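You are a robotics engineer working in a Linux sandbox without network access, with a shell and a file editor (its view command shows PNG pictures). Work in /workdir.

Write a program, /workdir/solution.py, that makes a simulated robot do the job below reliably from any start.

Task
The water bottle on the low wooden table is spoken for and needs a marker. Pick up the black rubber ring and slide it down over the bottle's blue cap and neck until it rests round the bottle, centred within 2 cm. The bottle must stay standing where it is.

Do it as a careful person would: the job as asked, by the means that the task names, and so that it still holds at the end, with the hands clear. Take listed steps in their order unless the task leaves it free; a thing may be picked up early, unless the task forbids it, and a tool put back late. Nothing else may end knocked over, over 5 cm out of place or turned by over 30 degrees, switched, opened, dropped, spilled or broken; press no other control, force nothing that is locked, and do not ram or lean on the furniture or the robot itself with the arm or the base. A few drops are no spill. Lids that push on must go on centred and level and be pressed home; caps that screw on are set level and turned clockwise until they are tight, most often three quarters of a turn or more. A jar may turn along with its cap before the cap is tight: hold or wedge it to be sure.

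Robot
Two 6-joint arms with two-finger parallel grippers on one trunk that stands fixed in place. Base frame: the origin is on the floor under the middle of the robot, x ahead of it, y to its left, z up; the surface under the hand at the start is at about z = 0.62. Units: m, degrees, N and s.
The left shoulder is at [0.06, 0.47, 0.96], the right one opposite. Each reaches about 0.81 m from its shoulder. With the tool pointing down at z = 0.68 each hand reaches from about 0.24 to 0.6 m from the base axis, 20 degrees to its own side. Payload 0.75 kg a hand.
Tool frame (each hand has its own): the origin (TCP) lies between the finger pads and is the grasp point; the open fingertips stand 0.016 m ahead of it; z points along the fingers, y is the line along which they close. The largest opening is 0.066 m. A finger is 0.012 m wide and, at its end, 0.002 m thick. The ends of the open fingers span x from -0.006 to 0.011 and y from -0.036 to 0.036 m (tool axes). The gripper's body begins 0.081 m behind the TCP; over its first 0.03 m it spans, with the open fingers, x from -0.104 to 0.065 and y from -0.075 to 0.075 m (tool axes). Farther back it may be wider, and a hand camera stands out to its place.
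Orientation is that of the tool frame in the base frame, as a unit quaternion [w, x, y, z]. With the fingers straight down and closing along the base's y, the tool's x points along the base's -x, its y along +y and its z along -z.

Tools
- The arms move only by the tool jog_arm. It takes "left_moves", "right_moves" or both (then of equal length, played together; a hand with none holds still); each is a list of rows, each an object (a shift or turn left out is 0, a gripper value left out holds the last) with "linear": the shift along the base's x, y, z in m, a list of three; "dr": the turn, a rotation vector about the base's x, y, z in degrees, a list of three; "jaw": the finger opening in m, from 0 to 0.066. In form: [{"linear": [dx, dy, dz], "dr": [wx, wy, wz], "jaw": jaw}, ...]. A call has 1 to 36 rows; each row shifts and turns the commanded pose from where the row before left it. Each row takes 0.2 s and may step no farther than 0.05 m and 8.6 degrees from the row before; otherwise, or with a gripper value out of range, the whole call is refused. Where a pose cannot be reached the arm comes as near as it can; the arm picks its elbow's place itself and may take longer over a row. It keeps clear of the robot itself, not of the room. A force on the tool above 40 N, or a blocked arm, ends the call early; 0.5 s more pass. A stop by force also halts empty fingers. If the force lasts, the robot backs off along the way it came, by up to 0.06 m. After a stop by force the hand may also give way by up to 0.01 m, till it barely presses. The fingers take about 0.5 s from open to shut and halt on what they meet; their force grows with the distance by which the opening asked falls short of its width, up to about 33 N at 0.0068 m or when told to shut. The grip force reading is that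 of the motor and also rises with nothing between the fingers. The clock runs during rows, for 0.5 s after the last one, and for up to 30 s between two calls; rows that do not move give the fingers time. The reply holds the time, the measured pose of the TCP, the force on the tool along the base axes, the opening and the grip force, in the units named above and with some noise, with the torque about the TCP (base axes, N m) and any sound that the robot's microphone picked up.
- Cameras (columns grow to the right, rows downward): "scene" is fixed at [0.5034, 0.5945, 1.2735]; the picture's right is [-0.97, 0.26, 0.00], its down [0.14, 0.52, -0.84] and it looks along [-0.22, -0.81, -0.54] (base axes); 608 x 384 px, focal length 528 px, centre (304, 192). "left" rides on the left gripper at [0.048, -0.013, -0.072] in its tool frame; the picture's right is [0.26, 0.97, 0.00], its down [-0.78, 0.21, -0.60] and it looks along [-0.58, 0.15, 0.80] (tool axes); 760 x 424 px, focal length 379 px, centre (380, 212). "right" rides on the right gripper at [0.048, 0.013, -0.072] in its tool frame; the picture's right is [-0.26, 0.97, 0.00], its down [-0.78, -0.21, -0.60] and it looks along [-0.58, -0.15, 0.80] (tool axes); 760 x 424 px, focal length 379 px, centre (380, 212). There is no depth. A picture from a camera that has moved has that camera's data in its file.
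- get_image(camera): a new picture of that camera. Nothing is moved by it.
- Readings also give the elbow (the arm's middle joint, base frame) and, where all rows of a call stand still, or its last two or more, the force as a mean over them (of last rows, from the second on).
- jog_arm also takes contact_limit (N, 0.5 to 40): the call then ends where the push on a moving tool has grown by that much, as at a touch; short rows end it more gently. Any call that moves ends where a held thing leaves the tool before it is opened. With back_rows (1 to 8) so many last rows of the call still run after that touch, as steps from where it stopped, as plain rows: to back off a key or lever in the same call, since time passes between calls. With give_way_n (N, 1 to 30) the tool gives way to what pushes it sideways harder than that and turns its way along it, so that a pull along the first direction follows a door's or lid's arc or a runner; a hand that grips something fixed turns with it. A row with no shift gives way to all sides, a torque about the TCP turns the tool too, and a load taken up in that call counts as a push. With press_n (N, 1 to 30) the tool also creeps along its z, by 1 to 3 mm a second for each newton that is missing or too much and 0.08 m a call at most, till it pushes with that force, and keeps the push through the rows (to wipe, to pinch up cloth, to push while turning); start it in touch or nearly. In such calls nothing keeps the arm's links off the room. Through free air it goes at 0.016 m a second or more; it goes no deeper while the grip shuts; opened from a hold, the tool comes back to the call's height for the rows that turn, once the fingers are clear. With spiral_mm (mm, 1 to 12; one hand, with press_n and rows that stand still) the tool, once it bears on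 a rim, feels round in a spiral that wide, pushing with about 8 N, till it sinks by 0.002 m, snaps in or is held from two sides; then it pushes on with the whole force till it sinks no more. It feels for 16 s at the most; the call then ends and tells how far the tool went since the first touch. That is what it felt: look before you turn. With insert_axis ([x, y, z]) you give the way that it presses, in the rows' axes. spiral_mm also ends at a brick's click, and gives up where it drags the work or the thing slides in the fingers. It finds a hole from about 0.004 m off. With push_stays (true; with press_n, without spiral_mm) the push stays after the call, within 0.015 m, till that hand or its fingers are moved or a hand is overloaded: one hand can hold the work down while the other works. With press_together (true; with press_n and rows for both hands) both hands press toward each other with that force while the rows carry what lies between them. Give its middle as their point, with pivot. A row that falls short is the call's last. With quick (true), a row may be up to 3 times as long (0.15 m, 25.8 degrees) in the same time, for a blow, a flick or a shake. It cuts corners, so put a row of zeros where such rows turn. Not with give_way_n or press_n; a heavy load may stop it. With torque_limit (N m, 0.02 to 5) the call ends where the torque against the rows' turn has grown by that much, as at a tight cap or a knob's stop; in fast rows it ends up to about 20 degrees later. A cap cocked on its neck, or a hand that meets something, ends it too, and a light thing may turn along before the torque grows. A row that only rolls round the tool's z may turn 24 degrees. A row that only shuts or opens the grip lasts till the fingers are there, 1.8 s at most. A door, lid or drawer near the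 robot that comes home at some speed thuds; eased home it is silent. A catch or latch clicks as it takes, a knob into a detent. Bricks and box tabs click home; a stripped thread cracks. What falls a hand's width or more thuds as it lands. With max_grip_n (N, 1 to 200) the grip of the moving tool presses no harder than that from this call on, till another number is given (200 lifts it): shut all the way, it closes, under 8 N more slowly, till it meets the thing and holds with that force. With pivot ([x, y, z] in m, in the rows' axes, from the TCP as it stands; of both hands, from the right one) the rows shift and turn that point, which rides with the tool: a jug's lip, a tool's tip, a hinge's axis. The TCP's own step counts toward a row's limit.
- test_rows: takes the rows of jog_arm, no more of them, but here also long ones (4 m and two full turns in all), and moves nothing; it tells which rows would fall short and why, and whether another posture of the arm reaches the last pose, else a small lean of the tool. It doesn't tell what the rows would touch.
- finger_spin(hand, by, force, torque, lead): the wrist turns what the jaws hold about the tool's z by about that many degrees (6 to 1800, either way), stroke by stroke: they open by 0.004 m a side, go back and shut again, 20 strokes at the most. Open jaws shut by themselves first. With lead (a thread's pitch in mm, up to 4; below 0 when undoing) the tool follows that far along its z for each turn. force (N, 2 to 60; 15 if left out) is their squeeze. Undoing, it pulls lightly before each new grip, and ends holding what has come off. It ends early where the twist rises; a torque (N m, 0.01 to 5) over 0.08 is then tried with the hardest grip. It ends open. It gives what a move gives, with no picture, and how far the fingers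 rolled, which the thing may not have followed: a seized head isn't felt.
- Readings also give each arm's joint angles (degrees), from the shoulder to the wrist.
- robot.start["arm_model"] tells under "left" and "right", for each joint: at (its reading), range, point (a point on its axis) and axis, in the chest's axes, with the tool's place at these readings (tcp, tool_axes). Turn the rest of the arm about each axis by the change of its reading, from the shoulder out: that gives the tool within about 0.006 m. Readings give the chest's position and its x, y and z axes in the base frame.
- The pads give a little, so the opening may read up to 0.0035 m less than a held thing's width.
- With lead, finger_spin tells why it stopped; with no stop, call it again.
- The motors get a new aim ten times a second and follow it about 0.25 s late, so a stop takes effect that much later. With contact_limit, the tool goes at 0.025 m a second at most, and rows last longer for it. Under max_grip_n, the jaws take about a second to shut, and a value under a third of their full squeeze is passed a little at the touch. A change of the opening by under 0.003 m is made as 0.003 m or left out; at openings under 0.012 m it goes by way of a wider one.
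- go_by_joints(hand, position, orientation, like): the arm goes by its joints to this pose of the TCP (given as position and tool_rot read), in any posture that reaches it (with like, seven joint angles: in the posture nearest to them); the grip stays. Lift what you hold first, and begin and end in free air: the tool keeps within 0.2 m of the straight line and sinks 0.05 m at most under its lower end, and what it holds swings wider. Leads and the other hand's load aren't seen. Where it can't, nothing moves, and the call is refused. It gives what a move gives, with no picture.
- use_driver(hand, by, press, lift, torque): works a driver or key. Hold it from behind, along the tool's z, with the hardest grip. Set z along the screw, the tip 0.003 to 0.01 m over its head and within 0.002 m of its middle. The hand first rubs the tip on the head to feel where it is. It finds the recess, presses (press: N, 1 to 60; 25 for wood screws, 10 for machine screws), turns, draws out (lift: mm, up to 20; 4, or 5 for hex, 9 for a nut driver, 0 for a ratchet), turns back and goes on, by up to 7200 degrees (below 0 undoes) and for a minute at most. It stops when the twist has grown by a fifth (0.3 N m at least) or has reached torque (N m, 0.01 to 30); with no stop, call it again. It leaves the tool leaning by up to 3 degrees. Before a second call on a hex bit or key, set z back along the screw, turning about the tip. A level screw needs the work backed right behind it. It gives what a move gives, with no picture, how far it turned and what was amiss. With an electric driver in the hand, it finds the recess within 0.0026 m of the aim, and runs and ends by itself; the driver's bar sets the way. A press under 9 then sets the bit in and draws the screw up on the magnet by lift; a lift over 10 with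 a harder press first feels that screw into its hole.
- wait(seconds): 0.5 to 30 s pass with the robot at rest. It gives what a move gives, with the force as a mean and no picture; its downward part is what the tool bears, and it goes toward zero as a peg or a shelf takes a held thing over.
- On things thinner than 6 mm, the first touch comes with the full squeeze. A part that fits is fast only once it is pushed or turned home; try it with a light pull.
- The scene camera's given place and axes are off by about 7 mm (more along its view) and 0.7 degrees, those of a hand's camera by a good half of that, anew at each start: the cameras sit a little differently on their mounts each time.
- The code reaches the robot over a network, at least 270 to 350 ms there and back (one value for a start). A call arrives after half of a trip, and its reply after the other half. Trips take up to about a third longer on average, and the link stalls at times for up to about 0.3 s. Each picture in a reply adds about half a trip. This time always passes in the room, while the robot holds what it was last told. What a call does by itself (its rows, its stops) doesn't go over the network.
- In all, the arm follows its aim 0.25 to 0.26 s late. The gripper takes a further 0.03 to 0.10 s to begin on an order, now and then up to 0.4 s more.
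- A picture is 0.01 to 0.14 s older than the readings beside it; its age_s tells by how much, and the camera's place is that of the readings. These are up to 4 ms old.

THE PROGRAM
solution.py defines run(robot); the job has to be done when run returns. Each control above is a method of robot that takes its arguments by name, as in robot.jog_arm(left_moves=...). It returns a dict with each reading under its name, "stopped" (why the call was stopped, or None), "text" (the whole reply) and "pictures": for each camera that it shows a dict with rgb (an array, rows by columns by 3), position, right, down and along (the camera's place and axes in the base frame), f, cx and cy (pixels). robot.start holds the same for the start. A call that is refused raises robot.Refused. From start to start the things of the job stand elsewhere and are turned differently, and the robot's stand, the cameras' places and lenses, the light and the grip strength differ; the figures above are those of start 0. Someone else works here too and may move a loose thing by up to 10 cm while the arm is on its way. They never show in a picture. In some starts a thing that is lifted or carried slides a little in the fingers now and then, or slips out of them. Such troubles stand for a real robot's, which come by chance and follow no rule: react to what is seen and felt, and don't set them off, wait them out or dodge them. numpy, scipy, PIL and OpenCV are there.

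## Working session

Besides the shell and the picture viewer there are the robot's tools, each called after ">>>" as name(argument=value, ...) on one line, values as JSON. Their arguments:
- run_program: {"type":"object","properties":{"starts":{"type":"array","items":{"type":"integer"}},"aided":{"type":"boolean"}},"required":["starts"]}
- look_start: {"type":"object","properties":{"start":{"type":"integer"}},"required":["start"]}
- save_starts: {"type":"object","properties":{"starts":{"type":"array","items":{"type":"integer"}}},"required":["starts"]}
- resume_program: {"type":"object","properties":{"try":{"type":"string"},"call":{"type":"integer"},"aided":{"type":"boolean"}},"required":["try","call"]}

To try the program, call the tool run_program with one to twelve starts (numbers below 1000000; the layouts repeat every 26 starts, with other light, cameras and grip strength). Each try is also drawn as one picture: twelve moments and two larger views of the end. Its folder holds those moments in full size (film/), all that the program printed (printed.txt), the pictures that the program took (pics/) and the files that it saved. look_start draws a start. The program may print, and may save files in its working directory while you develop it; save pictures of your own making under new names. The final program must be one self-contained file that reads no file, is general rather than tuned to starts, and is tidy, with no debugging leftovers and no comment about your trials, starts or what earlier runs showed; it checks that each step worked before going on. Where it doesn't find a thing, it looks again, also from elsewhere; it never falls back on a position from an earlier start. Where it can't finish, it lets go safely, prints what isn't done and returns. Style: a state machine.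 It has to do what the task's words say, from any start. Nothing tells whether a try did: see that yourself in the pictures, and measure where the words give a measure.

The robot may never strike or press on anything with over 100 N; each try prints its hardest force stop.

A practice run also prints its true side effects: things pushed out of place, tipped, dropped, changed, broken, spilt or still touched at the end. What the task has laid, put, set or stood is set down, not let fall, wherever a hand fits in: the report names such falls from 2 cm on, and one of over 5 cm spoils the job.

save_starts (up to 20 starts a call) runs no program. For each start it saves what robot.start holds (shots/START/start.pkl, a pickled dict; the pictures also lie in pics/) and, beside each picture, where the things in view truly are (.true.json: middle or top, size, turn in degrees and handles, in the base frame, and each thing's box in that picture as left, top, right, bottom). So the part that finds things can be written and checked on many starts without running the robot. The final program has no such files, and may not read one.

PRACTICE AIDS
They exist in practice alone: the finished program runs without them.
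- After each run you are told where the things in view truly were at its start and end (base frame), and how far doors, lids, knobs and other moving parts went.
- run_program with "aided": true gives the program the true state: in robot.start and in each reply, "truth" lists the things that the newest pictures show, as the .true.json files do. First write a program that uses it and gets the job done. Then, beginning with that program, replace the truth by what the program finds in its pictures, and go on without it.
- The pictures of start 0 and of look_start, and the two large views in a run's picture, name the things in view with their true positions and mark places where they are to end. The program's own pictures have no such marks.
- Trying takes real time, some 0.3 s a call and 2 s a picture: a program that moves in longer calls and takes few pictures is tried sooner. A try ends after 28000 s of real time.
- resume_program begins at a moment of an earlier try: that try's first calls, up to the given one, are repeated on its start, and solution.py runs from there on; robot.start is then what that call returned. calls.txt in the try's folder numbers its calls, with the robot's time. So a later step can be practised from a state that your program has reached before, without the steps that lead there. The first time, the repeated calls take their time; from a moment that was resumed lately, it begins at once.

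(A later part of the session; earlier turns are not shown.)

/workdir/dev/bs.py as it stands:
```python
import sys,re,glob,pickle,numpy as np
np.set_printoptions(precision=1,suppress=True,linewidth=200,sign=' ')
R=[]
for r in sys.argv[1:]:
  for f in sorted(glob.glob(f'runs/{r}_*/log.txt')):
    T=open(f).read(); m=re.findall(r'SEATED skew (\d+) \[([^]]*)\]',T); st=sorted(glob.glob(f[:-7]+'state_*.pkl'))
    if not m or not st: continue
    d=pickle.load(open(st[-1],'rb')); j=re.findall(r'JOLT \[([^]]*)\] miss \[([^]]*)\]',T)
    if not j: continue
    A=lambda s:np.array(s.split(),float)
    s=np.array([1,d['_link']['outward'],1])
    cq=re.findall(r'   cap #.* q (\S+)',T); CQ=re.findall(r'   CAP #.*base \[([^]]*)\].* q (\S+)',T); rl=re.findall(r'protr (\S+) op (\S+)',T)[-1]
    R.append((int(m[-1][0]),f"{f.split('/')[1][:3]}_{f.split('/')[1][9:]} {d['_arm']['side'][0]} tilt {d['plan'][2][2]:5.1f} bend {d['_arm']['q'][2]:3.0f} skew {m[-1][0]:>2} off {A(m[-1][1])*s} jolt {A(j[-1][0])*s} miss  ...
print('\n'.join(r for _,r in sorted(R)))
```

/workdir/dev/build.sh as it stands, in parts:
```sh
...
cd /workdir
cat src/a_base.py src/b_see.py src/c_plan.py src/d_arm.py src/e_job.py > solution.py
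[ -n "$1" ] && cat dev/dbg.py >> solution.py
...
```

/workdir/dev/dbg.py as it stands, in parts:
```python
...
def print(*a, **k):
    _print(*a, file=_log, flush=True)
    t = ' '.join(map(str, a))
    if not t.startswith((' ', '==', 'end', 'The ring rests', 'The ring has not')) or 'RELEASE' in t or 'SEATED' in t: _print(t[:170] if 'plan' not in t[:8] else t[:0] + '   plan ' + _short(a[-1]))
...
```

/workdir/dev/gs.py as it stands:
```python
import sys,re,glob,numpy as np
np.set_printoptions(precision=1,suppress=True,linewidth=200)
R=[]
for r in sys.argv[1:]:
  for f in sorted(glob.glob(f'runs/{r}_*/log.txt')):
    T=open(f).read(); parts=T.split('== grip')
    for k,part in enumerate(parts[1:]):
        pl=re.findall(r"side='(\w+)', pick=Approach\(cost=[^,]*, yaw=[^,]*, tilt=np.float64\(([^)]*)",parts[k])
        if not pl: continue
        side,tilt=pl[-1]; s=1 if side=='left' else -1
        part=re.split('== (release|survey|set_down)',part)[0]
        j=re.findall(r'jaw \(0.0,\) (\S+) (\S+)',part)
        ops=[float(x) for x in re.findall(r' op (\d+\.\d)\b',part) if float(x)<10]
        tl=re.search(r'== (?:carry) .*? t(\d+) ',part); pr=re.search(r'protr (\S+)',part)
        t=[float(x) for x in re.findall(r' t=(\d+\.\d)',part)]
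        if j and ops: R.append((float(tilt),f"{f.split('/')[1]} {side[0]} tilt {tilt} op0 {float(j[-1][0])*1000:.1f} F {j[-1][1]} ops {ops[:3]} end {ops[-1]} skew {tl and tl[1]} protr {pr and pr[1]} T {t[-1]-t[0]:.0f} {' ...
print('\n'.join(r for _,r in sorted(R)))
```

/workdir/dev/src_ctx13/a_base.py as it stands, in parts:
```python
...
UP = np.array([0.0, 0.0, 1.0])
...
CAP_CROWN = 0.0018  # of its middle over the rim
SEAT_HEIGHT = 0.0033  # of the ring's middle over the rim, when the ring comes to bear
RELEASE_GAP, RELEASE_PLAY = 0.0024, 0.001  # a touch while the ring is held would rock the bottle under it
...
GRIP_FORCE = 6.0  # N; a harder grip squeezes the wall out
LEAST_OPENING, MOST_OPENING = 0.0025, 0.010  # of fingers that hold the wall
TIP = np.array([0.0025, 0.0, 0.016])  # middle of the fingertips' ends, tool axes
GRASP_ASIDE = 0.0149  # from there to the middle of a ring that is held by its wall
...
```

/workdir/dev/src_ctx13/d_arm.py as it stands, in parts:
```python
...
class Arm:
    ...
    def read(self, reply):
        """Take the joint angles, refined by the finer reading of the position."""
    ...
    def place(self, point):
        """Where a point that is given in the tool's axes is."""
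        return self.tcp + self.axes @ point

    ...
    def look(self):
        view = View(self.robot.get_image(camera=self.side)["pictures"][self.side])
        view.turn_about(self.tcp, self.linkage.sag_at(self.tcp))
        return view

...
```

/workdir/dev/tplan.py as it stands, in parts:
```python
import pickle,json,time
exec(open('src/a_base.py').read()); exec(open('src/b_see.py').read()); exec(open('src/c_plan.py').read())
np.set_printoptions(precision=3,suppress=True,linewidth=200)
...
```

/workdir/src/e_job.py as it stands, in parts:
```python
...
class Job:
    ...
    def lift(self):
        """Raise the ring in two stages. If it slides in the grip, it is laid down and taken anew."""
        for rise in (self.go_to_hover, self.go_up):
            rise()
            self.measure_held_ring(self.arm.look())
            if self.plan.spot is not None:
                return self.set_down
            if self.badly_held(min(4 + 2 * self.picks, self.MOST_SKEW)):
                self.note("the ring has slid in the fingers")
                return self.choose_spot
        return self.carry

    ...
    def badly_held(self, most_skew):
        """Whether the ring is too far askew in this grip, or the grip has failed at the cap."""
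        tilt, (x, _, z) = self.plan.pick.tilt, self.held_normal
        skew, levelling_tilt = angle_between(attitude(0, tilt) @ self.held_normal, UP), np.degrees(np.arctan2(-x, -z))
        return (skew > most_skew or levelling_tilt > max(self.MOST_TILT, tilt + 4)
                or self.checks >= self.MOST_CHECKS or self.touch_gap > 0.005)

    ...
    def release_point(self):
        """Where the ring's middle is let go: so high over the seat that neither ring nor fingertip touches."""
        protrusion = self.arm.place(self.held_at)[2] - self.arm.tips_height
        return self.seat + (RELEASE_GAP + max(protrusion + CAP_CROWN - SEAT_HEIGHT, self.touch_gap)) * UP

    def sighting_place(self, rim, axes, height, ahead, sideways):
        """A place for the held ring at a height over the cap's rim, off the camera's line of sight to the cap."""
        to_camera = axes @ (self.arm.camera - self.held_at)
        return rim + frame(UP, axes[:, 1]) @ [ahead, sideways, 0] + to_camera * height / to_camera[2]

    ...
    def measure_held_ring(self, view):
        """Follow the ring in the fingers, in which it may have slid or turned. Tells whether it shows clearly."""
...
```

```bash
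cd /workdir && python3 dev/gs.py 139 140 141 142 143 | cut -c1-250; python3 dev/bs.py 139 140 141 142 143 | cut -c1-250
```

```text
143_start2108 l tilt -37.5 op0 5.2 F 8.2 ops [4.8, 4.4] end 4.4 skew 9 protr None T 17 LOST
142_start2131 r tilt -35.0 op0 5.5 F 7.1 ops [5.5, 5.5, 5.5] end 5.5 skew 1 protr 0.4 T 99 
142_start2105 r tilt -32.5 op0 5.5 F 8.6 ops [5.5, 5.3, 5.3] end 5.1 skew 6 protr 0.7 T 156 
143_start2106 r tilt -32.5 op0 5.3 F 6.8 ops [5.3, 5.3, 5.3] end 5.3 skew 2 protr 0.5 T 70 
143_start2108 r tilt -32.5 op0 5.2 F 7.0 ops [5.2, 5.2, 4.8] end 4.8 skew 177 protr -1.3 T 124 
143_start2108 l tilt -30.0 op0 5.6 F 5.8 ops [5.6, 5.6, 5.2] end 5.2 skew 1 protr 2.1 T 56 
139_start3015 l tilt -25.0 op0 5.5 F 6.9 ops [5.5, 5.5, 5.5] end 5.1 skew 179 protr 1.5 T 77 
143_start2109 l tilt -2.5 op0 6.4 F 13.3 ops [6.4, 6.4, 6.4] end 6.2 skew 0 protr 1.5 T 68 
143_start2114 l tilt 0.0 op0 6.2 F 19.4 ops [6.2, 6.2, 6.2] end 6.2 skew 0 protr 1.8 T 140 
143_start2121 l tilt 0.0 op0 6.4 F 5.3 ops [6.4, 6.4, 6.4] end 6.4 skew 5 protr 2.1 T 46 
143_start2123 r tilt 0.0 op0 6.2 F 16.8 ops [6.2] end 6.2 skew None protr None T 4 
143_start2111 l tilt 2.5 op0 6.5 F 4.8 ops [6.5, 6.5, 6.5] end 6.8 skew 1 protr 1.7 T 87 
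143_start2130 l tilt 2.5 op0 6.8 F 6.9 ops [6.8, 6.8, 6.5] end 6.5 skew 1 protr 3.0 T 119 
143_start3006 r tilt 2.5 op0 6.1 F 27.1 ops [6.1] end 6.1 skew None protr None T 4 
143_start2114 r tilt 5.0 op0 6.0 F 16.3 ops [6.2] end 6.2 skew None protr None T 4 
143_start3006 l tilt 5.0 op0 6.1 F 17.3 ops [6.1, 6.1, 5.4] end 5.0 skew 1 protr -0.5 T 164 
139_start3021 r tilt 7.5 op0 6.2 F 14.3 ops [6.2, 6.2] end 6.2 skew None protr None T 4 
143_start2130 r tilt 7.5 op0 6.5 F 5.6 ops [6.5] end 6.5 skew None protr None T 4 
143_start2111 r tilt 12.5 op0 6.2 F 8.2 ops [6.0] end 6.0 skew None protr None T 4 
143_start2116 l tilt 12.5 op0 6.4 F 6.3 ops [6.4, 6.4, 6.4] end 5.2 skew 3 protr 1.4 T 74 
143_start3015 l tilt 15.0 op0 6.1 F 14.8 ops [6.3, 6.3, 5.9] end 5.7 skew 4 protr 0.5 T 49 
139_start3017 l tilt 17.5 op0 6.1 F 7.5 ops [6.1, 6.1, 6.1] end 4.3 skew 1 protr -0.1 T 222 
143_start2116 r tilt 17.5 op0 6.4 F 5.9 ops [6.4] end 6.4 skew None protr None T 4 
143_start2123 l tilt 17.5 op0 6.2 F 3.9 ops [4.6] end 4.6 skew None protr None T 12 LOST
139_start3017 r tilt 20.0 op0 5.4 F 7.3 ops [5.3, 5.3] end 5.3 skew None protr None T 4 
143_start2133 l tilt 20.0 op0 5.1 F 6.6 ops [5.1, 5.1, 4.8] end 4.8 skew 1 protr 0.2 T 97 
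139_start3016 l tilt 22.5 op0 5.8 F 4.3 ops [5.8, 5.8, 5.8] end 5.8 skew 2 protr 1.7 T 46 
139_start3021 l tilt 22.5 op0 5.5 F 5.6 ops [5.5, 5.5, 5.5] end 5.3 skew 1 protr 0.8 T 115 
143_start2109 r tilt 22.5 op0 5.5 F 5.7 ops [5.5] end 5.5 skew None protr None T 4 
143_start2121 r tilt 25.0 op0 6.0 F 5.8 ops [6.0] end 6.0 skew None protr None T 4 
142_start2107 l tilt 27.5 op0 5.5 F 3.6 ops [5.5, 5.5, 5.5] end 5.5 skew 2 protr 2.0 T 127 
143_start3015 r tilt 27.5 op0 5.1 F 7.5 ops [5.1] end 5.1 skew None protr None T 4 
139_start3015 r tilt 30.0 op0 5.3 F 8.0 ops [4.9, 5.3, 5.3] end 4.6 skew 12 protr None T 153 
142_start3015 r tilt 30.0 op0 5.1 F 6.8 ops [4.9, 4.6] end 4.6 skew 11 protr None T 18 LOST
143_2106 r tilt -32.5 bend  54 skew  0 off [-0.1 -0.1 -1.5] jolt [ 0. -0.  0.] miss [ 0.1 -0.2 -2.2] capq 0.00 0.28 d12 [-0.2  0.3  0.7] ('0.5', '0.0053')
143_2130 l tilt   2.5 bend 102 skew  0 off [-0.2 -0.4  0. ] jolt [-0.  0.  0.] miss [ 0.2  0.1 -3.6] capq 0.00 0.53 d12 [ 0.1 -0.4  0.1] ('3.0', '0.0065')
143_3006 l tilt   5.0 bend  82 skew  0 off [-0.3  0.1  0.5] jolt [-0.1 -0.1 -0.1] miss [ 0.1 -0.2 -2. ] capq 0.31 0.53 d12 [ 0.1 -0.1 -0.3] ('-0.5', '0.005')
142_2107 l tilt  27.5 bend  59 skew  1 off [-0.8  0.4 -0.5] jolt [ 0.  0.  0.] miss [-0.3  0.2 -2.5] capq 0.30 0.48 d12 [ 0.4  0.3 -0. ] ('2.0', '0.0055')
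143_2109 l tilt  -2.5 bend  47 skew  1 off [-0.2  0.4 -0.9] jolt [ 0.  0.  0.] miss [-0.4  0.1 -3.1] capq 0.00 0.55 d12 [ 0.   0.  -0.1] ('1.5', '0.0062')
142_2105 r tilt -32.5 bend  45 skew  2 off [ 0.4  0.5 -0.6] jolt [ 1.1  0.7 -0.7] miss [ 0.1  0.4 -2.9] capq 0.00 0.30 d12 [-0.3 -0.3 -0.4] ('0.7', '0.0051')
142_2131 r tilt -35.0 bend  44 skew  2 off [-0.3 -0.2 -0.6] jolt [ 0. -0.  0.] miss [-0.4  0.1 -1.8] capq 0.00 0.33 d12 [-0.2  0.2  0.4] ('0.4', '0.0055')
143_2111 l tilt   2.5 bend  54 skew  2 off [-0.   0.4 -0.3] jolt [ 0.4 -0.2 -0.1] miss [ 0.4  0.2 -2. ] capq 0.00 0.47 d12 [ 0.3 -0.1  0.3] ('1.7', '0.0068')
139_3017 l tilt  17.5 bend  51 skew  3 off [ 0.4 -0.2 -0.1] jolt [ 0.  0.  0.] miss [ 0.1 -0.2 -3.5] capq 0.27 0.58 d12 [ 0.1  0.4  0.3] ('-0.1', '0.0043')
143_2108 l tilt -30.0 bend  50 skew  4 off [ 0.9  0.7  1.1] jolt [-0.2 -0.   0.1] miss [ 0.3  0.4 -3. ] capq 0.00 0.35 d12 [-0.2 -0.6 -0.1] ('-1.3', '0.0048')
143_3015 l tilt  15.0 bend 111 skew  4 off [ 0.6  0.7  1.1] jolt [ 0.1 -0.3 -0. ] miss [ 0.1  0.2 -1.8] capq 0.22 0.49 d12 [-0.1  0.1  0.2] ('0.5', '0.0057')
139_3015 l tilt -25.0 bend  66 skew  6 off [-0.4  0.5  0.5] jolt [ 0.   0.3  0. ] miss [-0.1  0.3 -3.3] capq 0.00 0.33 d12 [ 0.1  0.1  0.8] ('1.5', '0.0051')
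139_3016 l tilt  22.5 bend  39 skew 13 off [ 1.3 -0.6  1. ] jolt [ 0.  0.  0.] miss [ 0.3  0.1 -2.9] capq 0.32 0.57 d12 [ 0.2  0.1 -0. ] ('1.7', '0.0058')
143_2133 l tilt  20.0 bend  50 skew 16 off [ 1.   1.   2.2] jolt [-0.1  0.2  0. ] miss [ 0.2  0.3 -2.7] capq 0.30 0.56 d12 [ 0.   0.4 -0.3] ('0.2', '0.0048')
143_2121 l tilt   0.0 bend  97 skew 20 off [-0.7 -2.6  1.7] jolt [-0.8 -0.2  0.3] miss [ 0.2 -0.1 -2.9] capq 0.00 0.44 d12 [ 0.6 -0.2 -0.4] ('2.1', '0.0064')
143_2114 l tilt   0.0 bend 114 skew 21 off [ 1.4 -2.1  2.7] jolt [-0.   0.  -0.1] miss [ 0.2 -0.2 -2. ] capq 0.00 0.55 d12 [-0.1 -0.5  0. ] ('1.8', '0.0062')
139_3021 l tilt  22.5 bend  80 skew 27 off [ 2.7  2.3  2.9] jolt [-0.3  0.6  0. ] miss [-0.2  0.2 -2.3] capq 0.29 0.55 d12 [ 0.1  0.5  0.4] ('0.8', '0.0053')
143_2116 l tilt  12.5 bend  73 skew 37 off [ 4.7  2.3  3.4] jolt [-0.  -0.  -0.1] miss [ 0.   0.  -2.6] capq 0.33 0.51 d12 [-0.4  0.1  0.6] ('1.4', '0.0052')
```

```bash
cd /workdir && ls runs | sed 's/_.*//' | uniq | tr '\n' ' '; echo; python3 dev/bs.py 125 126 127 128 129 130 131 132 133 134 135 136 137 139 140 141 142 143 | sort -k4,4g | cut -c1-170
```

```text
003 004 005 006 007 008 009 010 011 012 013 014 015 016 017 018 019 020 021 022 023 024 025 026 027 028 029 030 031 032 033 034 035 036 037 038 039 040 041 045 047 048 049 050 051 052 053 054 055 056 057 058 059 060 061 062 063 064 065 066 067 068 069 070 071 072 073 074 075 076 077 078 079 080 081 082 083 084 085 086 087 088 089 090 091 092 093 094 095 096 097 098 099 100 101 102 103 104 105 106 107 108 109 110 111 112 113 114 115 116 117 118 119 120 121 122 123 124 125 126 127 128 129 130 131 132 133 134 135 136 137 138 139 140 141 142 143 
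142_2131 r tilt -35.0 bend  44 skew  2 off [-0.3 -0.2 -0.6] jolt [ 0. -0.  0.] miss [-0.4  0.1 -1.8] capq 0.00 0.33 d12 [-0.2  0.2  0.4] ('0.4', '0.0055')
142_2105 r tilt -32.5 bend  45 skew  2 off [ 0.4  0.5 -0.6] jolt [ 1.1  0.7 -0.7] miss [ 0.1  0.4 -2.9] capq 0.00 0.30 d12 [-0.3 -0.3 -0.4] ('0.7', '0.0051')
143_2106 r tilt -32.5 bend  54 skew  0 off [-0.1 -0.1 -1.5] jolt [ 0. -0.  0.] miss [ 0.1 -0.2 -2.2] capq 0.00 0.28 d12 [-0.2  0.3  0.7] ('0.5', '0.0053')
137_2099 r tilt -30.0 bend  44 skew  2 off [-0.4  0.3 -1.7] jolt [-0.1 -1.2 -1.5] miss [-0.2 -0.1 -2.8] capq 0.00 0.34 d12 [-0.4  0.2  0.2] ('1.8', '0.0055')
143_2108 l tilt -30.0 bend  50 skew  4 off [ 0.9  0.7  1.1] jolt [-0.2 -0.   0.1] miss [ 0.3  0.4 -3. ] capq 0.00 0.35 d12 [-0.2 -0.6 -0.1] ('-1.3', '0.0048')
133_2030 l tilt -27.5 bend  47 skew  2 off [ 0.1  0.2 -1.3] jolt [ 0. -0.  0.] miss [-0.3  0.2 -2.2] capq 0.00 0.31 d12 [-0.2 -0.6 -0.5] ('1.7', '0.0053')
139_3015 l tilt -25.0 bend  66 skew  6 off [-0.4  0.5  0.5] jolt [ 0.   0.3  0. ] miss [-0.1  0.3 -3.3] capq 0.00 0.33 d12 [ 0.1  0.1  0.8] ('1.5', '0.0051')
133_2032 l tilt -22.5 bend  75 skew  2 off [ 0.4 -0.1 -0.1] jolt [ 0.  0.  0.] miss [ 0.   0.2 -2.4] capq 0.00 0.33 d12 [ 0.1  0.2  0.8] ('0.4', '0.0053')
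135_2084 l tilt -22.5 bend  80 skew  7 off [-0.8 -1.1 -0.4] jolt [-0.1  0.1  0. ] miss [ 0.3  0.1 -3.3] capq 0.00 0.30 d12 [-0.2  0.3 -0.4] ('0.8', '0.0047')
133_2034 l tilt -10.0 bend  69 skew  0 off [-0.4  0.1 -0.6] jolt [ 0.  -0.1 -0. ] miss [-0.4 -0.1 -3.3] capq 0.00 0.53 d12 [ 0.3 -0.1  0.1] ('1.6', '0.0061')
137_2086 l tilt -10.0 bend  68 skew 28 off [-3.8  1.4  2.2] jolt [ 0.  -0.1  0. ] miss [-0.   0.1 -3. ] capq 0.00 0.48 d12 [ 0.6  0.3  0.3] ('2.4', '0.0063')
135_2092 l tilt  -7.5 bend  88 skew  0 off [-0.7 -0.1  0. ] jolt [-0.  -0.1 -0. ] miss [ 0.   0.2 -3. ] capq 0.00 0.48 d12 [-0.2 -0.1  0.2] ('2.2', '0.0059')
133_2027 l tilt  -5.0 bend  86 skew  1 off [-0.2 -0.6  0.1] jolt [ 0.  0.  0.] miss [-0.3 -0.2 -1.9] capq 0.00 0.53 d12 [ 0.3  0.3  0.9] ('1.9', '0.0061')
133_2014 l tilt  -2.5 bend  92 skew  3 off [ 0.6 -0.8  0.1] jolt [ 0.1  0.2  0. ] miss [ 0.4 -0.1 -2.5] capq 0.00 0.49 d12 [ 0.4 -0.1 -0. ] ('2.2', '0.0066')
133_2031 l tilt  -2.5 bend  47 skew  2 off [-0.3  0.2 -0.7] jolt [-0.1  0.4  0. ] miss [ 0.1  0.1 -3.2] capq 0.00 0.44 d12 [ 0.1 -0.3  0.2] ('2.1', '0.0065')
143_2109 l tilt  -2.5 bend  47 skew  1 off [-0.2  0.4 -0.9] jolt [ 0.  0.  0.] miss [-0.4  0.1 -3.1] capq 0.00 0.55 d12 [ 0.   0.  -0.1] ('1.5', '0.0062')
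135_2093 r tilt   0.0 bend  45 skew  3 off [-1.1 -0.2 -0.3] jolt [-0.3 -0.1  0. ] miss [ 0.2  0.1 -4.2] capq 0.00 0.52 d12 [ 0.5  0.2 -0.4] ('2.9', '0.0061')
143_2114 l tilt   0.0 bend 114 skew 21 off [ 1.4 -2.1  2.7] jolt [-0.   0.  -0.1] miss [ 0.2 -0.2 -2. ] capq 0.00 0.55 d12 [-0.1 -0.5  0. ] ('1.8', '0.0062')
143_2121 l tilt   0.0 bend  97 skew 20 off [-0.7 -2.6  1.7] jolt [-0.8 -0.2  0.3] miss [ 0.2 -0.1 -2.9] capq 0.00 0.44 d12 [ 0.6 -0.2 -0.4] ('2.1', '0.0064')
133_2036 l tilt   2.5 bend 115 skew  3 off [-0.1 -0.8 -0.4] jolt [ 0.  0.  0.] miss [ 0.3  0.  -1.8] capq 0.00 0.55 d12 [ 0.   0.1 -0.5] ('1.0', '0.0065')
143_2111 l tilt   2.5 bend  54 skew  2 off [-0.   0.4 -0.3] jolt [ 0.4 -0.2 -0.1] miss [ 0.4  0.2 -2. ] capq 0.00 0.47 d12 [ 0.3 -0.1  0.3] ('1.7', '0.0068')
143_2130 l tilt   2.5 bend 102 skew  0 off [-0.2 -0.4  0. ] jolt [-0.  0.  0.] miss [ 0.2  0.1 -3.6] capq 0.00 0.53 d12 [ 0.1 -0.4  0.1] ('3.0', '0.0065')
133_2033 l tilt   5.0 bend  55 skew  1 off [-0.3 -0.2 -0.2] jolt [ 0.7  0.1 -0. ] miss [ 0.  -0.1 -2.5] capq 0.00 0.51 d12 [ 0.2 -0.4 -0.2] ('1.9', '0.0068')
133_2037 l tilt   5.0 bend  78 skew  1 off [ 0.2 -0.6 -0.4] jolt [ 0.  0.  0.] miss [ 0.2 -0.  -1.7] capq 0.00 0.50 d12 [ 0.2 -0.3  0.2] ('1.4', '0.0062')
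143_3006 l tilt   5.0 bend  82 skew  0 off [-0.3  0.1  0.5] jolt [-0.1 -0.1 -0.1] miss [ 0.1 -0.2 -2. ] capq 0.31 0.53 d12 [ 0.1 -0.1 -0.3] ('-0.5', '0.005')
135_2091 l tilt   7.5 bend 104 skew  1 off [ 0.6 -0.6  0.4] jolt [-0.   0.  -0.1] miss [ 0.4 -0.2 -3.8] capq 0.15 0.58 d12 [ 0.1 -0.  -0. ] ('2.4', '0.0065')
135_2094 l tilt   7.5 bend  44 skew  1 off [-0.4 -0.4  0.3] jolt [-0.3 -0.3 -0. ] miss [-0.1 -0.  -4. ] capq 0.21 0.54 d12 [ 0.1 -0.  -0.1] ('2.3', '0.0061')
133_2035 l tilt  10.0 bend 106 skew  6 off [-0.8 -0.4  0.1] jolt [ 0.  0.  0.] miss [-0.4 -0.1 -2.7] capq 0.12 0.47 d12 [ 0.5  0.5  0.6] ('1.8', '0.0064')
133_2039 l tilt  10.0 bend 110 skew  1 off [-0.2 -0.6 -0. ] jolt [ 0.  0.  0.] miss [ 0.1 -0.1 -1.7] capq 0.13 0.57 d12 [ 0.3 -0.1  0.3] ('1.0', '0.0061')
135_3010 l tilt  10.0 bend  52 skew  0 off [ 0.1 -0.2 -0.5] jolt [ 0.9 -0.   0.6] miss [-0.  -0.1 -2.3] capq 0.14 0.52 d12 [-0.2 -0.1  0.2] ('1.3', '0.0065')
136_3010 l tilt  10.0 bend  51 skew 14 off [-1.8 -0.4  0.4] jolt [ 0.5  0.   0.1] miss [-0.5 -0.1 -4.1] capq 0.20 0.53 d12 [ 0.2  0.2  0.4] ('1.8', '0.0065')
137_3010 l tilt  10.0 bend  52 skew  4 off [ 0.5 -1.  -0.4] jolt [ 0.8 -0.   0.1] miss [ 0.1 -0.3 -3.1] capq 0.14 0.55 d12 [ 0.   0.   0.3] ('1.5', '0.006')
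135_2098 l tilt  12.5 bend  50 skew  1 off [-0.1  0.7  0. ] jolt [ 0.  0.  0.] miss [ 0.1  0.3 -4.1] capq 0.17 0.40 d12 [ 0.7 -0.  -0.5] ('2.1', '0.0062')
143_2116 l tilt  12.5 bend  73 skew 37 off [ 4.7  2.3  3.4] jolt [-0.  -0.  -0.1] miss [ 0.   0.  -2.6] capq 0.33 0.51 d12 [-0.4  0.1  0.6] ('1.4', '0.0052')
143_3015 l tilt  15.0 bend 111 skew  4 off [ 0.6  0.7  1.1] jolt [ 0.1 -0.3 -0. ] miss [ 0.1  0.2 -1.8] capq 0.22 0.49 d12 [-0.1  0.1  0.2] ('0.5', '0.0057')
133_2038 l tilt  17.5 bend  58 skew  3 off [ 0.4 -0.   0.6] jolt [-0. -0. -0.] miss [ 0.3  0.1 -2.8] capq 0.26 0.57 d12 [ 0.1 -0.3 -0.1] ('0.5', '0.0058')
139_3017 l tilt  17.5 bend  51 skew  3 off [ 0.4 -0.2 -0.1] jolt [ 0.  0.  0.] miss [ 0.1 -0.2 -3.5] capq 0.27 0.58 d12 [ 0.1  0.4  0.3] ('-0.1', '0.0043')
143_2133 l tilt  20.0 bend  50 skew 16 off [ 1.   1.   2.2] jolt [-0.1  0.2  0. ] miss [ 0.2  0.3 -2.7] capq 0.30 0.56 d12 [ 0.   0.4 -0.3] ('0.2', '0.0048')
135_2099 r tilt  22.5 bend  36 skew  0 off [-0.1 -0.2 -0.2] jolt [ 0.   0.   0.1] miss [ 0.2 -0.2 -3.5] capq 0.25 0.51 d12 [-0.2 -0.2  0.1] ('0.9', '0.0058')
136_2099 r tilt  22.5 bend  33 skew  1 off [-0.   0.  -0.6] jolt [ 0. -0.  0.] miss [ 0.1 -0.1 -2. ] capq 0.20 0.57 d12 [ 0.1 -0.   0.1] ('1.9', '0.006')
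139_3016 l tilt  22.5 bend  39 skew 13 off [ 1.3 -0.6  1. ] jolt [ 0.  0.  0.] miss [ 0.3  0.1 -2.9] capq 0.32 0.57 d12 [ 0.2  0.1 -0. ] ('1.7', '0.0058')
139_3021 l tilt  22.5 bend  80 skew 27 off [ 2.7  2.3  2.9] jolt [-0.3  0.6  0. ] miss [-0.2  0.2 -2.3] capq 0.29 0.55 d12 [ 0.1  0.5  0.4] ('0.8', '0.0053')
142_2107 l tilt  27.5 bend  59 skew  1 off [-0.8  0.4 -0.5] jolt [ 0.  0.  0.] miss [-0.3  0.2 -2.5] capq 0.30 0.48 d12 [ 0.4  0.3 -0. ] ('2.0', '0.0055')
```

```bash
cd /workdir && cat src/c_plan.py
```

```text
# ------------------------------------------------------------------ kinematics and planning

class Linkage:
    """An arm's kinematics. Joints: pan, shoulder, elbow (0 is straight), roll, pitch, twist."""

    FLANGE = np.array([[0.0, 0.0, 1.0], [0.0, 1.0, 0.0], [-1.0, 0.0, 0.0]])
    READINGS = [0, 1, 3, 4, 5, 6]
    LEAST_BEND = 18.0
    LEAST_MARGINS = np.array([3.0, 1.7, 8.0, 5.0, 3.0, 5.0])
    WANTED_MARGINS = np.array([12.0, 6.0, 30.0, 15.0, 12.0, 15.0])

    def __init__(self, start, side):
        model = start["arm_model"][side]
        points = np.array(model["point"])
        shoulder, elbow, wrist = points[1], points[3], points[5]
        self.shoulder = shoulder + start["chest position"]
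        self.upper = np.linalg.norm(elbow - shoulder)
        self.fore = np.linalg.norm(wrist - elbow)
        self.hand = np.linalg.norm(model["tcp"] - wrist)
        self.outward = 1 if side == "left" else -1
        self.grasp = TIP - [0, self.outward * GRASP_ASIDE, 0]  # on the camera's side, where the fingers hide least
        self.signs = np.array([-1, 1, 1, -1, 1, -1]) if side == "left" else np.ones(6)
        self.sag = np.eye(3)  # from the hand as read to the true hand, for an arm that points ahead
        now = self.joints(model["tcp"] + np.array(start["chest position"]), np.transpose(model["tool_axes"]))
        crank = now[1] - model["at"][1]
        self.zero = np.array([0, crank, -crank, 0, 0, 0])
        limits = np.array(model["range"])[self.READINGS] + self.zero[:, None]
        self.low = np.maximum(limits[:, 0] + 0.1, [-120, -60, self.LEAST_BEND, -120, 11, -170])
        self.high = np.minimum(limits[:, 1] - 0.1, [120, 120, 150, 120, 122, 170])

    def from_readings(self, angles):
        return np.array(angles)[self.READINGS] * self.signs + self.zero

    def bearing(self, point):
        """The heading from the shoulder to a point."""
        return np.degrees(np.arctan2(point[..., 1] - self.shoulder[1], point[..., 0] - self.shoulder[0]))

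    def sag_at(self, tcp):
        """The rotation from the hand as read to the true hand."""
        bearing = self.bearing(tcp)
        return turn("z", bearing) @ self.sag @ turn("z", -bearing)

    def pose_as_read(self, q):
        forearm = turn("z", q[0]) @ turn("y", q[1] + q[2] - 90)
        axes = forearm @ turn("x", q[3]) @ turn("y", q[4]) @ turn("x", q[5]) @ self.FLANGE
        return self.elbow(q) + self.fore * forearm[:, 0] + self.hand * axes[:, 2], axes

    def pose(self, q):
        """Position and true axes of the tool."""
        tcp, axes = self.pose_as_read(q)
        return tcp, self.sag_at(tcp) @ axes

    def elbow(self, q):
        pan, lean = np.radians(q[..., 0]), np.radians(q[..., 1])
        way = np.stack([np.cos(pan) * np.sin(lean), np.sin(pan) * np.sin(lean), np.cos(lean)], -1)
        return self.shoulder + self.upper * way

    def joints(self, tcp, axes):
        """Joint angles for one or many tool poses. Toward a pose that is out of reach, the arm points."""
        axes = np.swapaxes(self.sag_at(tcp), -1, -2) @ axes
        x, y, z = np.moveaxis(tcp - self.hand * axes[..., 2] - self.shoulder, -1, 0)
        cosine = (x * x + y * y + z * z - self.upper ** 2 - self.fore ** 2) / (2 * self.upper * self.fore)
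        bend = np.arccos(np.clip(cosine, -1, np.cos(np.radians(self.LEAST_BEND))))
        lean = np.arctan2(np.hypot(x, y), z) - np.arctan2(
            self.fore * np.sin(bend), self.upper + self.fore * np.cos(bend))
        pan, lean, bend = np.degrees([np.arctan2(y, x), lean, bend])
        m = turn("y", 90 - lean - bend) @ turn("z", -pan) @ axes @ self.FLANGE.T
        wrist = np.degrees([np.arctan2(m[..., 1, 0], -m[..., 2, 0]), np.arccos(np.clip(m[..., 0, 0], -1, 1)),
                            np.arctan2(m[..., 0, 1], m[..., 0, 2])])
        return np.stack([pan, lean, bend, *wrist], -1)

    def ease(self, q):
        """1 or more where all joints are well within their ranges, 0 where one of them only just is."""
        margins = np.minimum(q - self.low, self.high - q)
        return ((margins - self.LEAST_MARGINS) / (self.WANTED_MARGINS - self.LEAST_MARGINS)).min(-1)

    def reaches(self, ring, axes):
        """A little more lenient than the planner, so that a plan is not dropped for a trifle."""
        return self.ease(self.joints(ring - axes @ self.grasp, axes)) > -0.12


# Balls that cover the left hand (tool x, y, z, radius), the forearm (share of its length, radius)
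# and the bottle (depth under the cap's rim, radius).
HAND_BALLS = np.array(
    [(0.055, -0.015, -0.080, 0.015), (-0.080, 0, -0.108, 0.034), (-0.045, 0, -0.120, 0.025),
     (0, 0, -0.085, 0.033), (0, 0, -0.120, 0.038), (0, 0, -0.160, 0.043), (0, 0, -0.200, 0.040)]
    + [(x, side * y, z, r) for side in (-1, 1) for x, y, z, r in
       [(0, 0.030, -0.005, 0.016), (0.014, 0.045, -0.045, 0.020), (-0.014, 0.045, -0.045, 0.020),
        (0, 0.032, -0.085, 0.030), (0.008, 0.062, -0.085, 0.022), (-0.008, 0.062, -0.085, 0.022)]])
FOREARM_BALLS = np.array([(0.12, 0.036), (0.25, 0.036), (0.38, 0.036), (0.52, 0.030), (0.68, 0.026)])
BOTTLE_BALLS = np.array([(0.010, 0.018), (0.030, 0.018), (0.050, 0.021), (0.070, 0.026), (0.090, 0.030),
                         (0.115, 0.031), (0.140, 0.031), (0.165, 0.031), (0.190, 0.031), (0.215, 0.031)])
PLATE_FRONT, PLATE_Z = 0.18, (0.78, 0.84)  # the robot's mounting plate

TILTS = np.arange(-40.0, 41.0, 2.5)
SWINGS = np.arange(-150.0, 151.0, 15.0)  # headings of the tool, counted from the arm's bearing
STANDOFFS = np.array([0.0, 0.05, 0.10])  # how far from the bottle the way down begins
RELAY_COST = 4.5
IMPOSSIBLE = 1000.0

Approach = namedtuple("Approach", "cost yaw tilt top")
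Plan = namedtuple("Plan", "cost side pick spot put")


def pose_margins(linkage, ring, axes, cap):
    """For many poses: the joints' ease and the arm's distances from the bottle and from the plate."""
    tcp = ring - axes @ linkage.grasp
    q = linkage.joints(tcp, axes)
    wrist = (tcp - linkage.hand * axes[..., 2])[..., None, :]
    hand = tcp[..., None, :] + (HAND_BALLS[:, :3] * [1, linkage.outward, 1]) @ np.swapaxes(axes, -1, -2)
    balls = np.concatenate([hand, wrist + FOREARM_BALLS[:, :1] * (linkage.elbow(q)[..., None, :] - wrist)], -2)
    radii = np.r_[HAND_BALLS[:, 3], FOREARM_BALLS[:, 1]]
    x, y, z = np.moveaxis(balls, -1, 0)
    aside = (x - cap[0]) ** 2 + (y - cap[1]) ** 2
    bottle = np.min([np.sqrt(aside + (z - CAP_Z + depth) ** 2) - r for depth, r in BOTTLE_BALLS], 0)
    plate = np.hypot(np.maximum(x - PLATE_FRONT, 0), z - np.clip(z, *PLATE_Z))
    return linkage.ease(q), (bottle - radii).min(-1), (plate - radii).min(-1)


def shortfall(value, least, wanted):
    """A cost that is 0 from the wanted value on, 1 at the least value and forbidding below that."""
    return np.clip((wanted - value) / (wanted - least), 0, None) ** 2 + IMPOSSIBLE * (value < least)


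def table_approaches(linkage, spot, cap, swings=SWINGS, tilts=TILTS):
    """For each tilt, the best way down to a spot on the table."""
    yaws = linkage.bearing(spot) + swings
    axes = attitude(*np.meshgrid(yaws, tilts))[:, :, None, None]
    hover = spot + axes @ HOVER
    top = hover + STANDOFFS[:, None, None] * unit((spot - cap) * LEVEL)
    top[..., 2] = TRAVEL_Z
    low = spot + np.array([[0.0], [0.5]]) * (hover - spot)
    high = hover + np.linspace(0, 1, 6)[:, None] * (top - hover)
    joint, bottle, plate = (np.minimum(a.min(-1), b.min(-1)) for a, b in zip(
        pose_margins(linkage, low, axes, cap), pose_margins(linkage, high, axes, cap)))
    cost = (3 * shortfall(joint, 0.0, 1.0) + 14 * shortfall(bottle, 0.0, 0.05) + 3 * shortfall(plate, 0.02, 0.05)
            + (tilts[:, None, None] / 25) ** 2 + (tilts[:, None, None] / 32) ** 8
            + (swings[:, None] / 100) ** 2 + 4 * STANDOFFS)
    best = [np.unravel_index(c.argmin(), c.shape) for c in cost]
    return [Approach(cost[i, j, k], yaws[j], tilts[i], top[i, j, k, 0]) for i, (j, k) in enumerate(best)]


def cap_approaches(linkage, cap, tilts=TILTS):
    """For each tilt, the best heading with which to come down on the cap."""
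    yaws = linkage.bearing(cap) + SWINGS
    axes = attitude(*np.meshgrid(yaws, tilts))[:, :, None]
    ends = cap + axes @ HOVER * np.array([[1.0], [0.0], [0.0]]) + axes[..., 0] * np.array([[0.0], [0.02], [-0.01]])
    ends[..., 2] = TRAVEL_Z, CAP_Z, CAP_Z
    joint, _, plate = (m.min(-1) for m in pose_margins(linkage, ends, axes, cap))
    forward = np.maximum(tilts, 0)[:, None]  # such a tilt flattens the camera's view of the cap
    cost = (5 * shortfall(joint, 0.0, 1.0) + 3 * shortfall(plate, 0.02, 0.05)
            + (forward / 12) ** 2 + (forward / 26) ** 8 + (SWINGS / 100) ** 2)
    return [Approach(cost[i, j], yaws[j], tilts[i], ends[i, j, 0]) for i, j in enumerate(cost.argmin(1))]


def has_low_way(linkage, ring, pick, spot, put, cap):
    """Whether the hand can go straight from hovering over the ring to hovering over a spot."""
    axes = attitude(np.linspace(pick.yaw, put.yaw, 20), pick.tilt)
    joint, bottle, plate = pose_margins(linkage, np.linspace(ring, spot, 20) + axes @ HOVER, axes, cap)
    return joint.min() > -0.12 and bottle.min() > min(bottle[0], bottle[-1], 0.04) - 0.002 and plate.min() > 0.015


def best_pair(picks, puts):
    """The ring stays level only if it is put down with the tilt that it was picked up with."""
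    return min(((a.cost + b.cost, a, b) for a, b in zip(picks, puts)), key=lambda option: option[0])


def make_plan(linkages, ring, cap, free_spots):
    """The easiest next move: to the cap, or first to a free spot from which the cap is easier. Or None.

    Its cost is counted from that of the easiest pick, which no plan can avoid.
    """
    picks = {side: table_approaches(linkage, ring, cap) for side, linkage in linkages.items()}
    puts = {side: cap_approaches(linkage, cap) for side, linkage in linkages.items()}
    plans = []
    for side in linkages:
        cost, pick, put = best_pair(picks[side], puts[side])
        plans.append(Plan(cost, side, pick, None, put))
    easiest_pick = min(pick.cost for side in linkages for pick in picks[side])
    if min(plan.cost for plan in plans) > easiest_pick + RELAY_COST:
        for spot in sorted(free_spots, key=lambda spot: np.linalg.norm(spot - ring))[::1 + len(free_spots) // 60]:
            ways = {side: table_approaches(linkage, spot, cap, SWINGS[8:13:2]) for side, linkage in linkages.items()}
            onward = min(best_pair(ways[side], puts[side])[0] for side in linkages)
            for side in linkages:
                cost, pick, put = best_pair(picks[side], ways[side])
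                cost += onward - min(put.cost / 2, 1) + RELAY_COST + np.linalg.norm(spot - ring)
                plans.append(Plan(cost, side, pick, spot, put))
    plan = min(plans, key=lambda plan: plan.cost)
    return plan._replace(cost=plan.cost - easiest_pick) if plan.cost < IMPOSSIBLE else None
```

```bash
cd /workdir && rm -rf dev/src_ctx14 && cp -r src dev/src_ctx14 && python3 - <<'E'
import re
p='src/e_job.py'; s=open(p).read()
a='''        for rise in (self.go_to_hover, self.go_up):
            rise()
            self.measure_held_ring(self.arm.look())
            if self.plan.spot is not None:
                return self.set_down
            if self.badly_held(min(4 + 2 * self.picks, self.MOST_SKEW)):
'''
b='''        least_opening = min(self.arm.opening - 0.0003, FIRM_OPENING) - 0.0001 * self.picks
        for rise in (self.go_to_hover, self.go_up):
            rise()
            self.measure_held_ring(self.arm.look())
            if self.plan.spot is not None:
                return self.set_down
            if self.arm.opening < least_opening or self.badly_held(min(4 + 2 * self.picks, self.MOST_SKEW)):
'''
assert a in s; s=s.replace(a,b)
a='''        """Where the ring's middle is let go: so high over the seat that neither ring nor fingertip touches."""
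        protrusion = self.arm.place(self.held_at)[2] - self.arm.tips_height
        return self.seat + (RELEASE_GAP + max(protrusion + CAP_CROWN - SEAT_HEIGHT, self.touch_gap)) * UP
'''
b='''        """Where the ring's middle is let go: so high over the seat that neither ring nor fingertip touches.

        A hand that is tilted back sees the cap from straight above, and so is less sure of its height.
        """
        protrusion = self.arm.place(self.held_at)[2] - self.arm.tips_height
        doubt = np.interp(self.plan.put.tilt, [-30, -15], [0.001, 0.0])
        return self.seat + (RELEASE_GAP + max(protrusion + CAP_CROWN - SEAT_HEIGHT + doubt, self.touch_gap)) * UP
'''
assert a in s; s=s.replace(a,b)
open(p,'w').write(s)
p='src/a_base.py'; s=open(p).read()
a='''LEAST_OPENING, MOST_OPENING = 0.0025, 0.010  # of fingers that hold the wall
'''
b=a+'''FIRM_OPENING = 0.0051  # the fingers close further than this as the wall slides toward their ends
'''
assert a in s; s=s.replace(a,b); open(p,'w').write(s)
E
python3 - <<'E'
# release gaps (mm) for the cases seen, before and after
for tilt,pr in [(-35,.4),(-32.5,.7),(-32.5,.5),(-30,1.8),(-30,2.1),(-27.5,1.7),(-25,1.5),(-22.5,.4)]:
    import numpy as np
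    d=np.interp(tilt,[-30,-15],[1,0])
    print(tilt,pr,2.4+max(pr+1.8-3.3,0),round(2.4+max(pr+1.8-3.3+d,0),2), round(2.4+d+max(pr+1.8-3.3,0),2))
E
```

```text
-35 0.4 2.4 2.4 3.4
-32.5 0.7 2.4 2.6 3.4
-32.5 0.5 2.4 2.4 3.4
-30 1.8 2.7 3.7 3.7
-30 2.1 3.0000000000000004 4.0 4.0
-27.5 1.7 2.6 3.43 3.43
-25 1.5 2.4 3.07 3.07
-22.5 0.4 2.4 2.4 2.9
```

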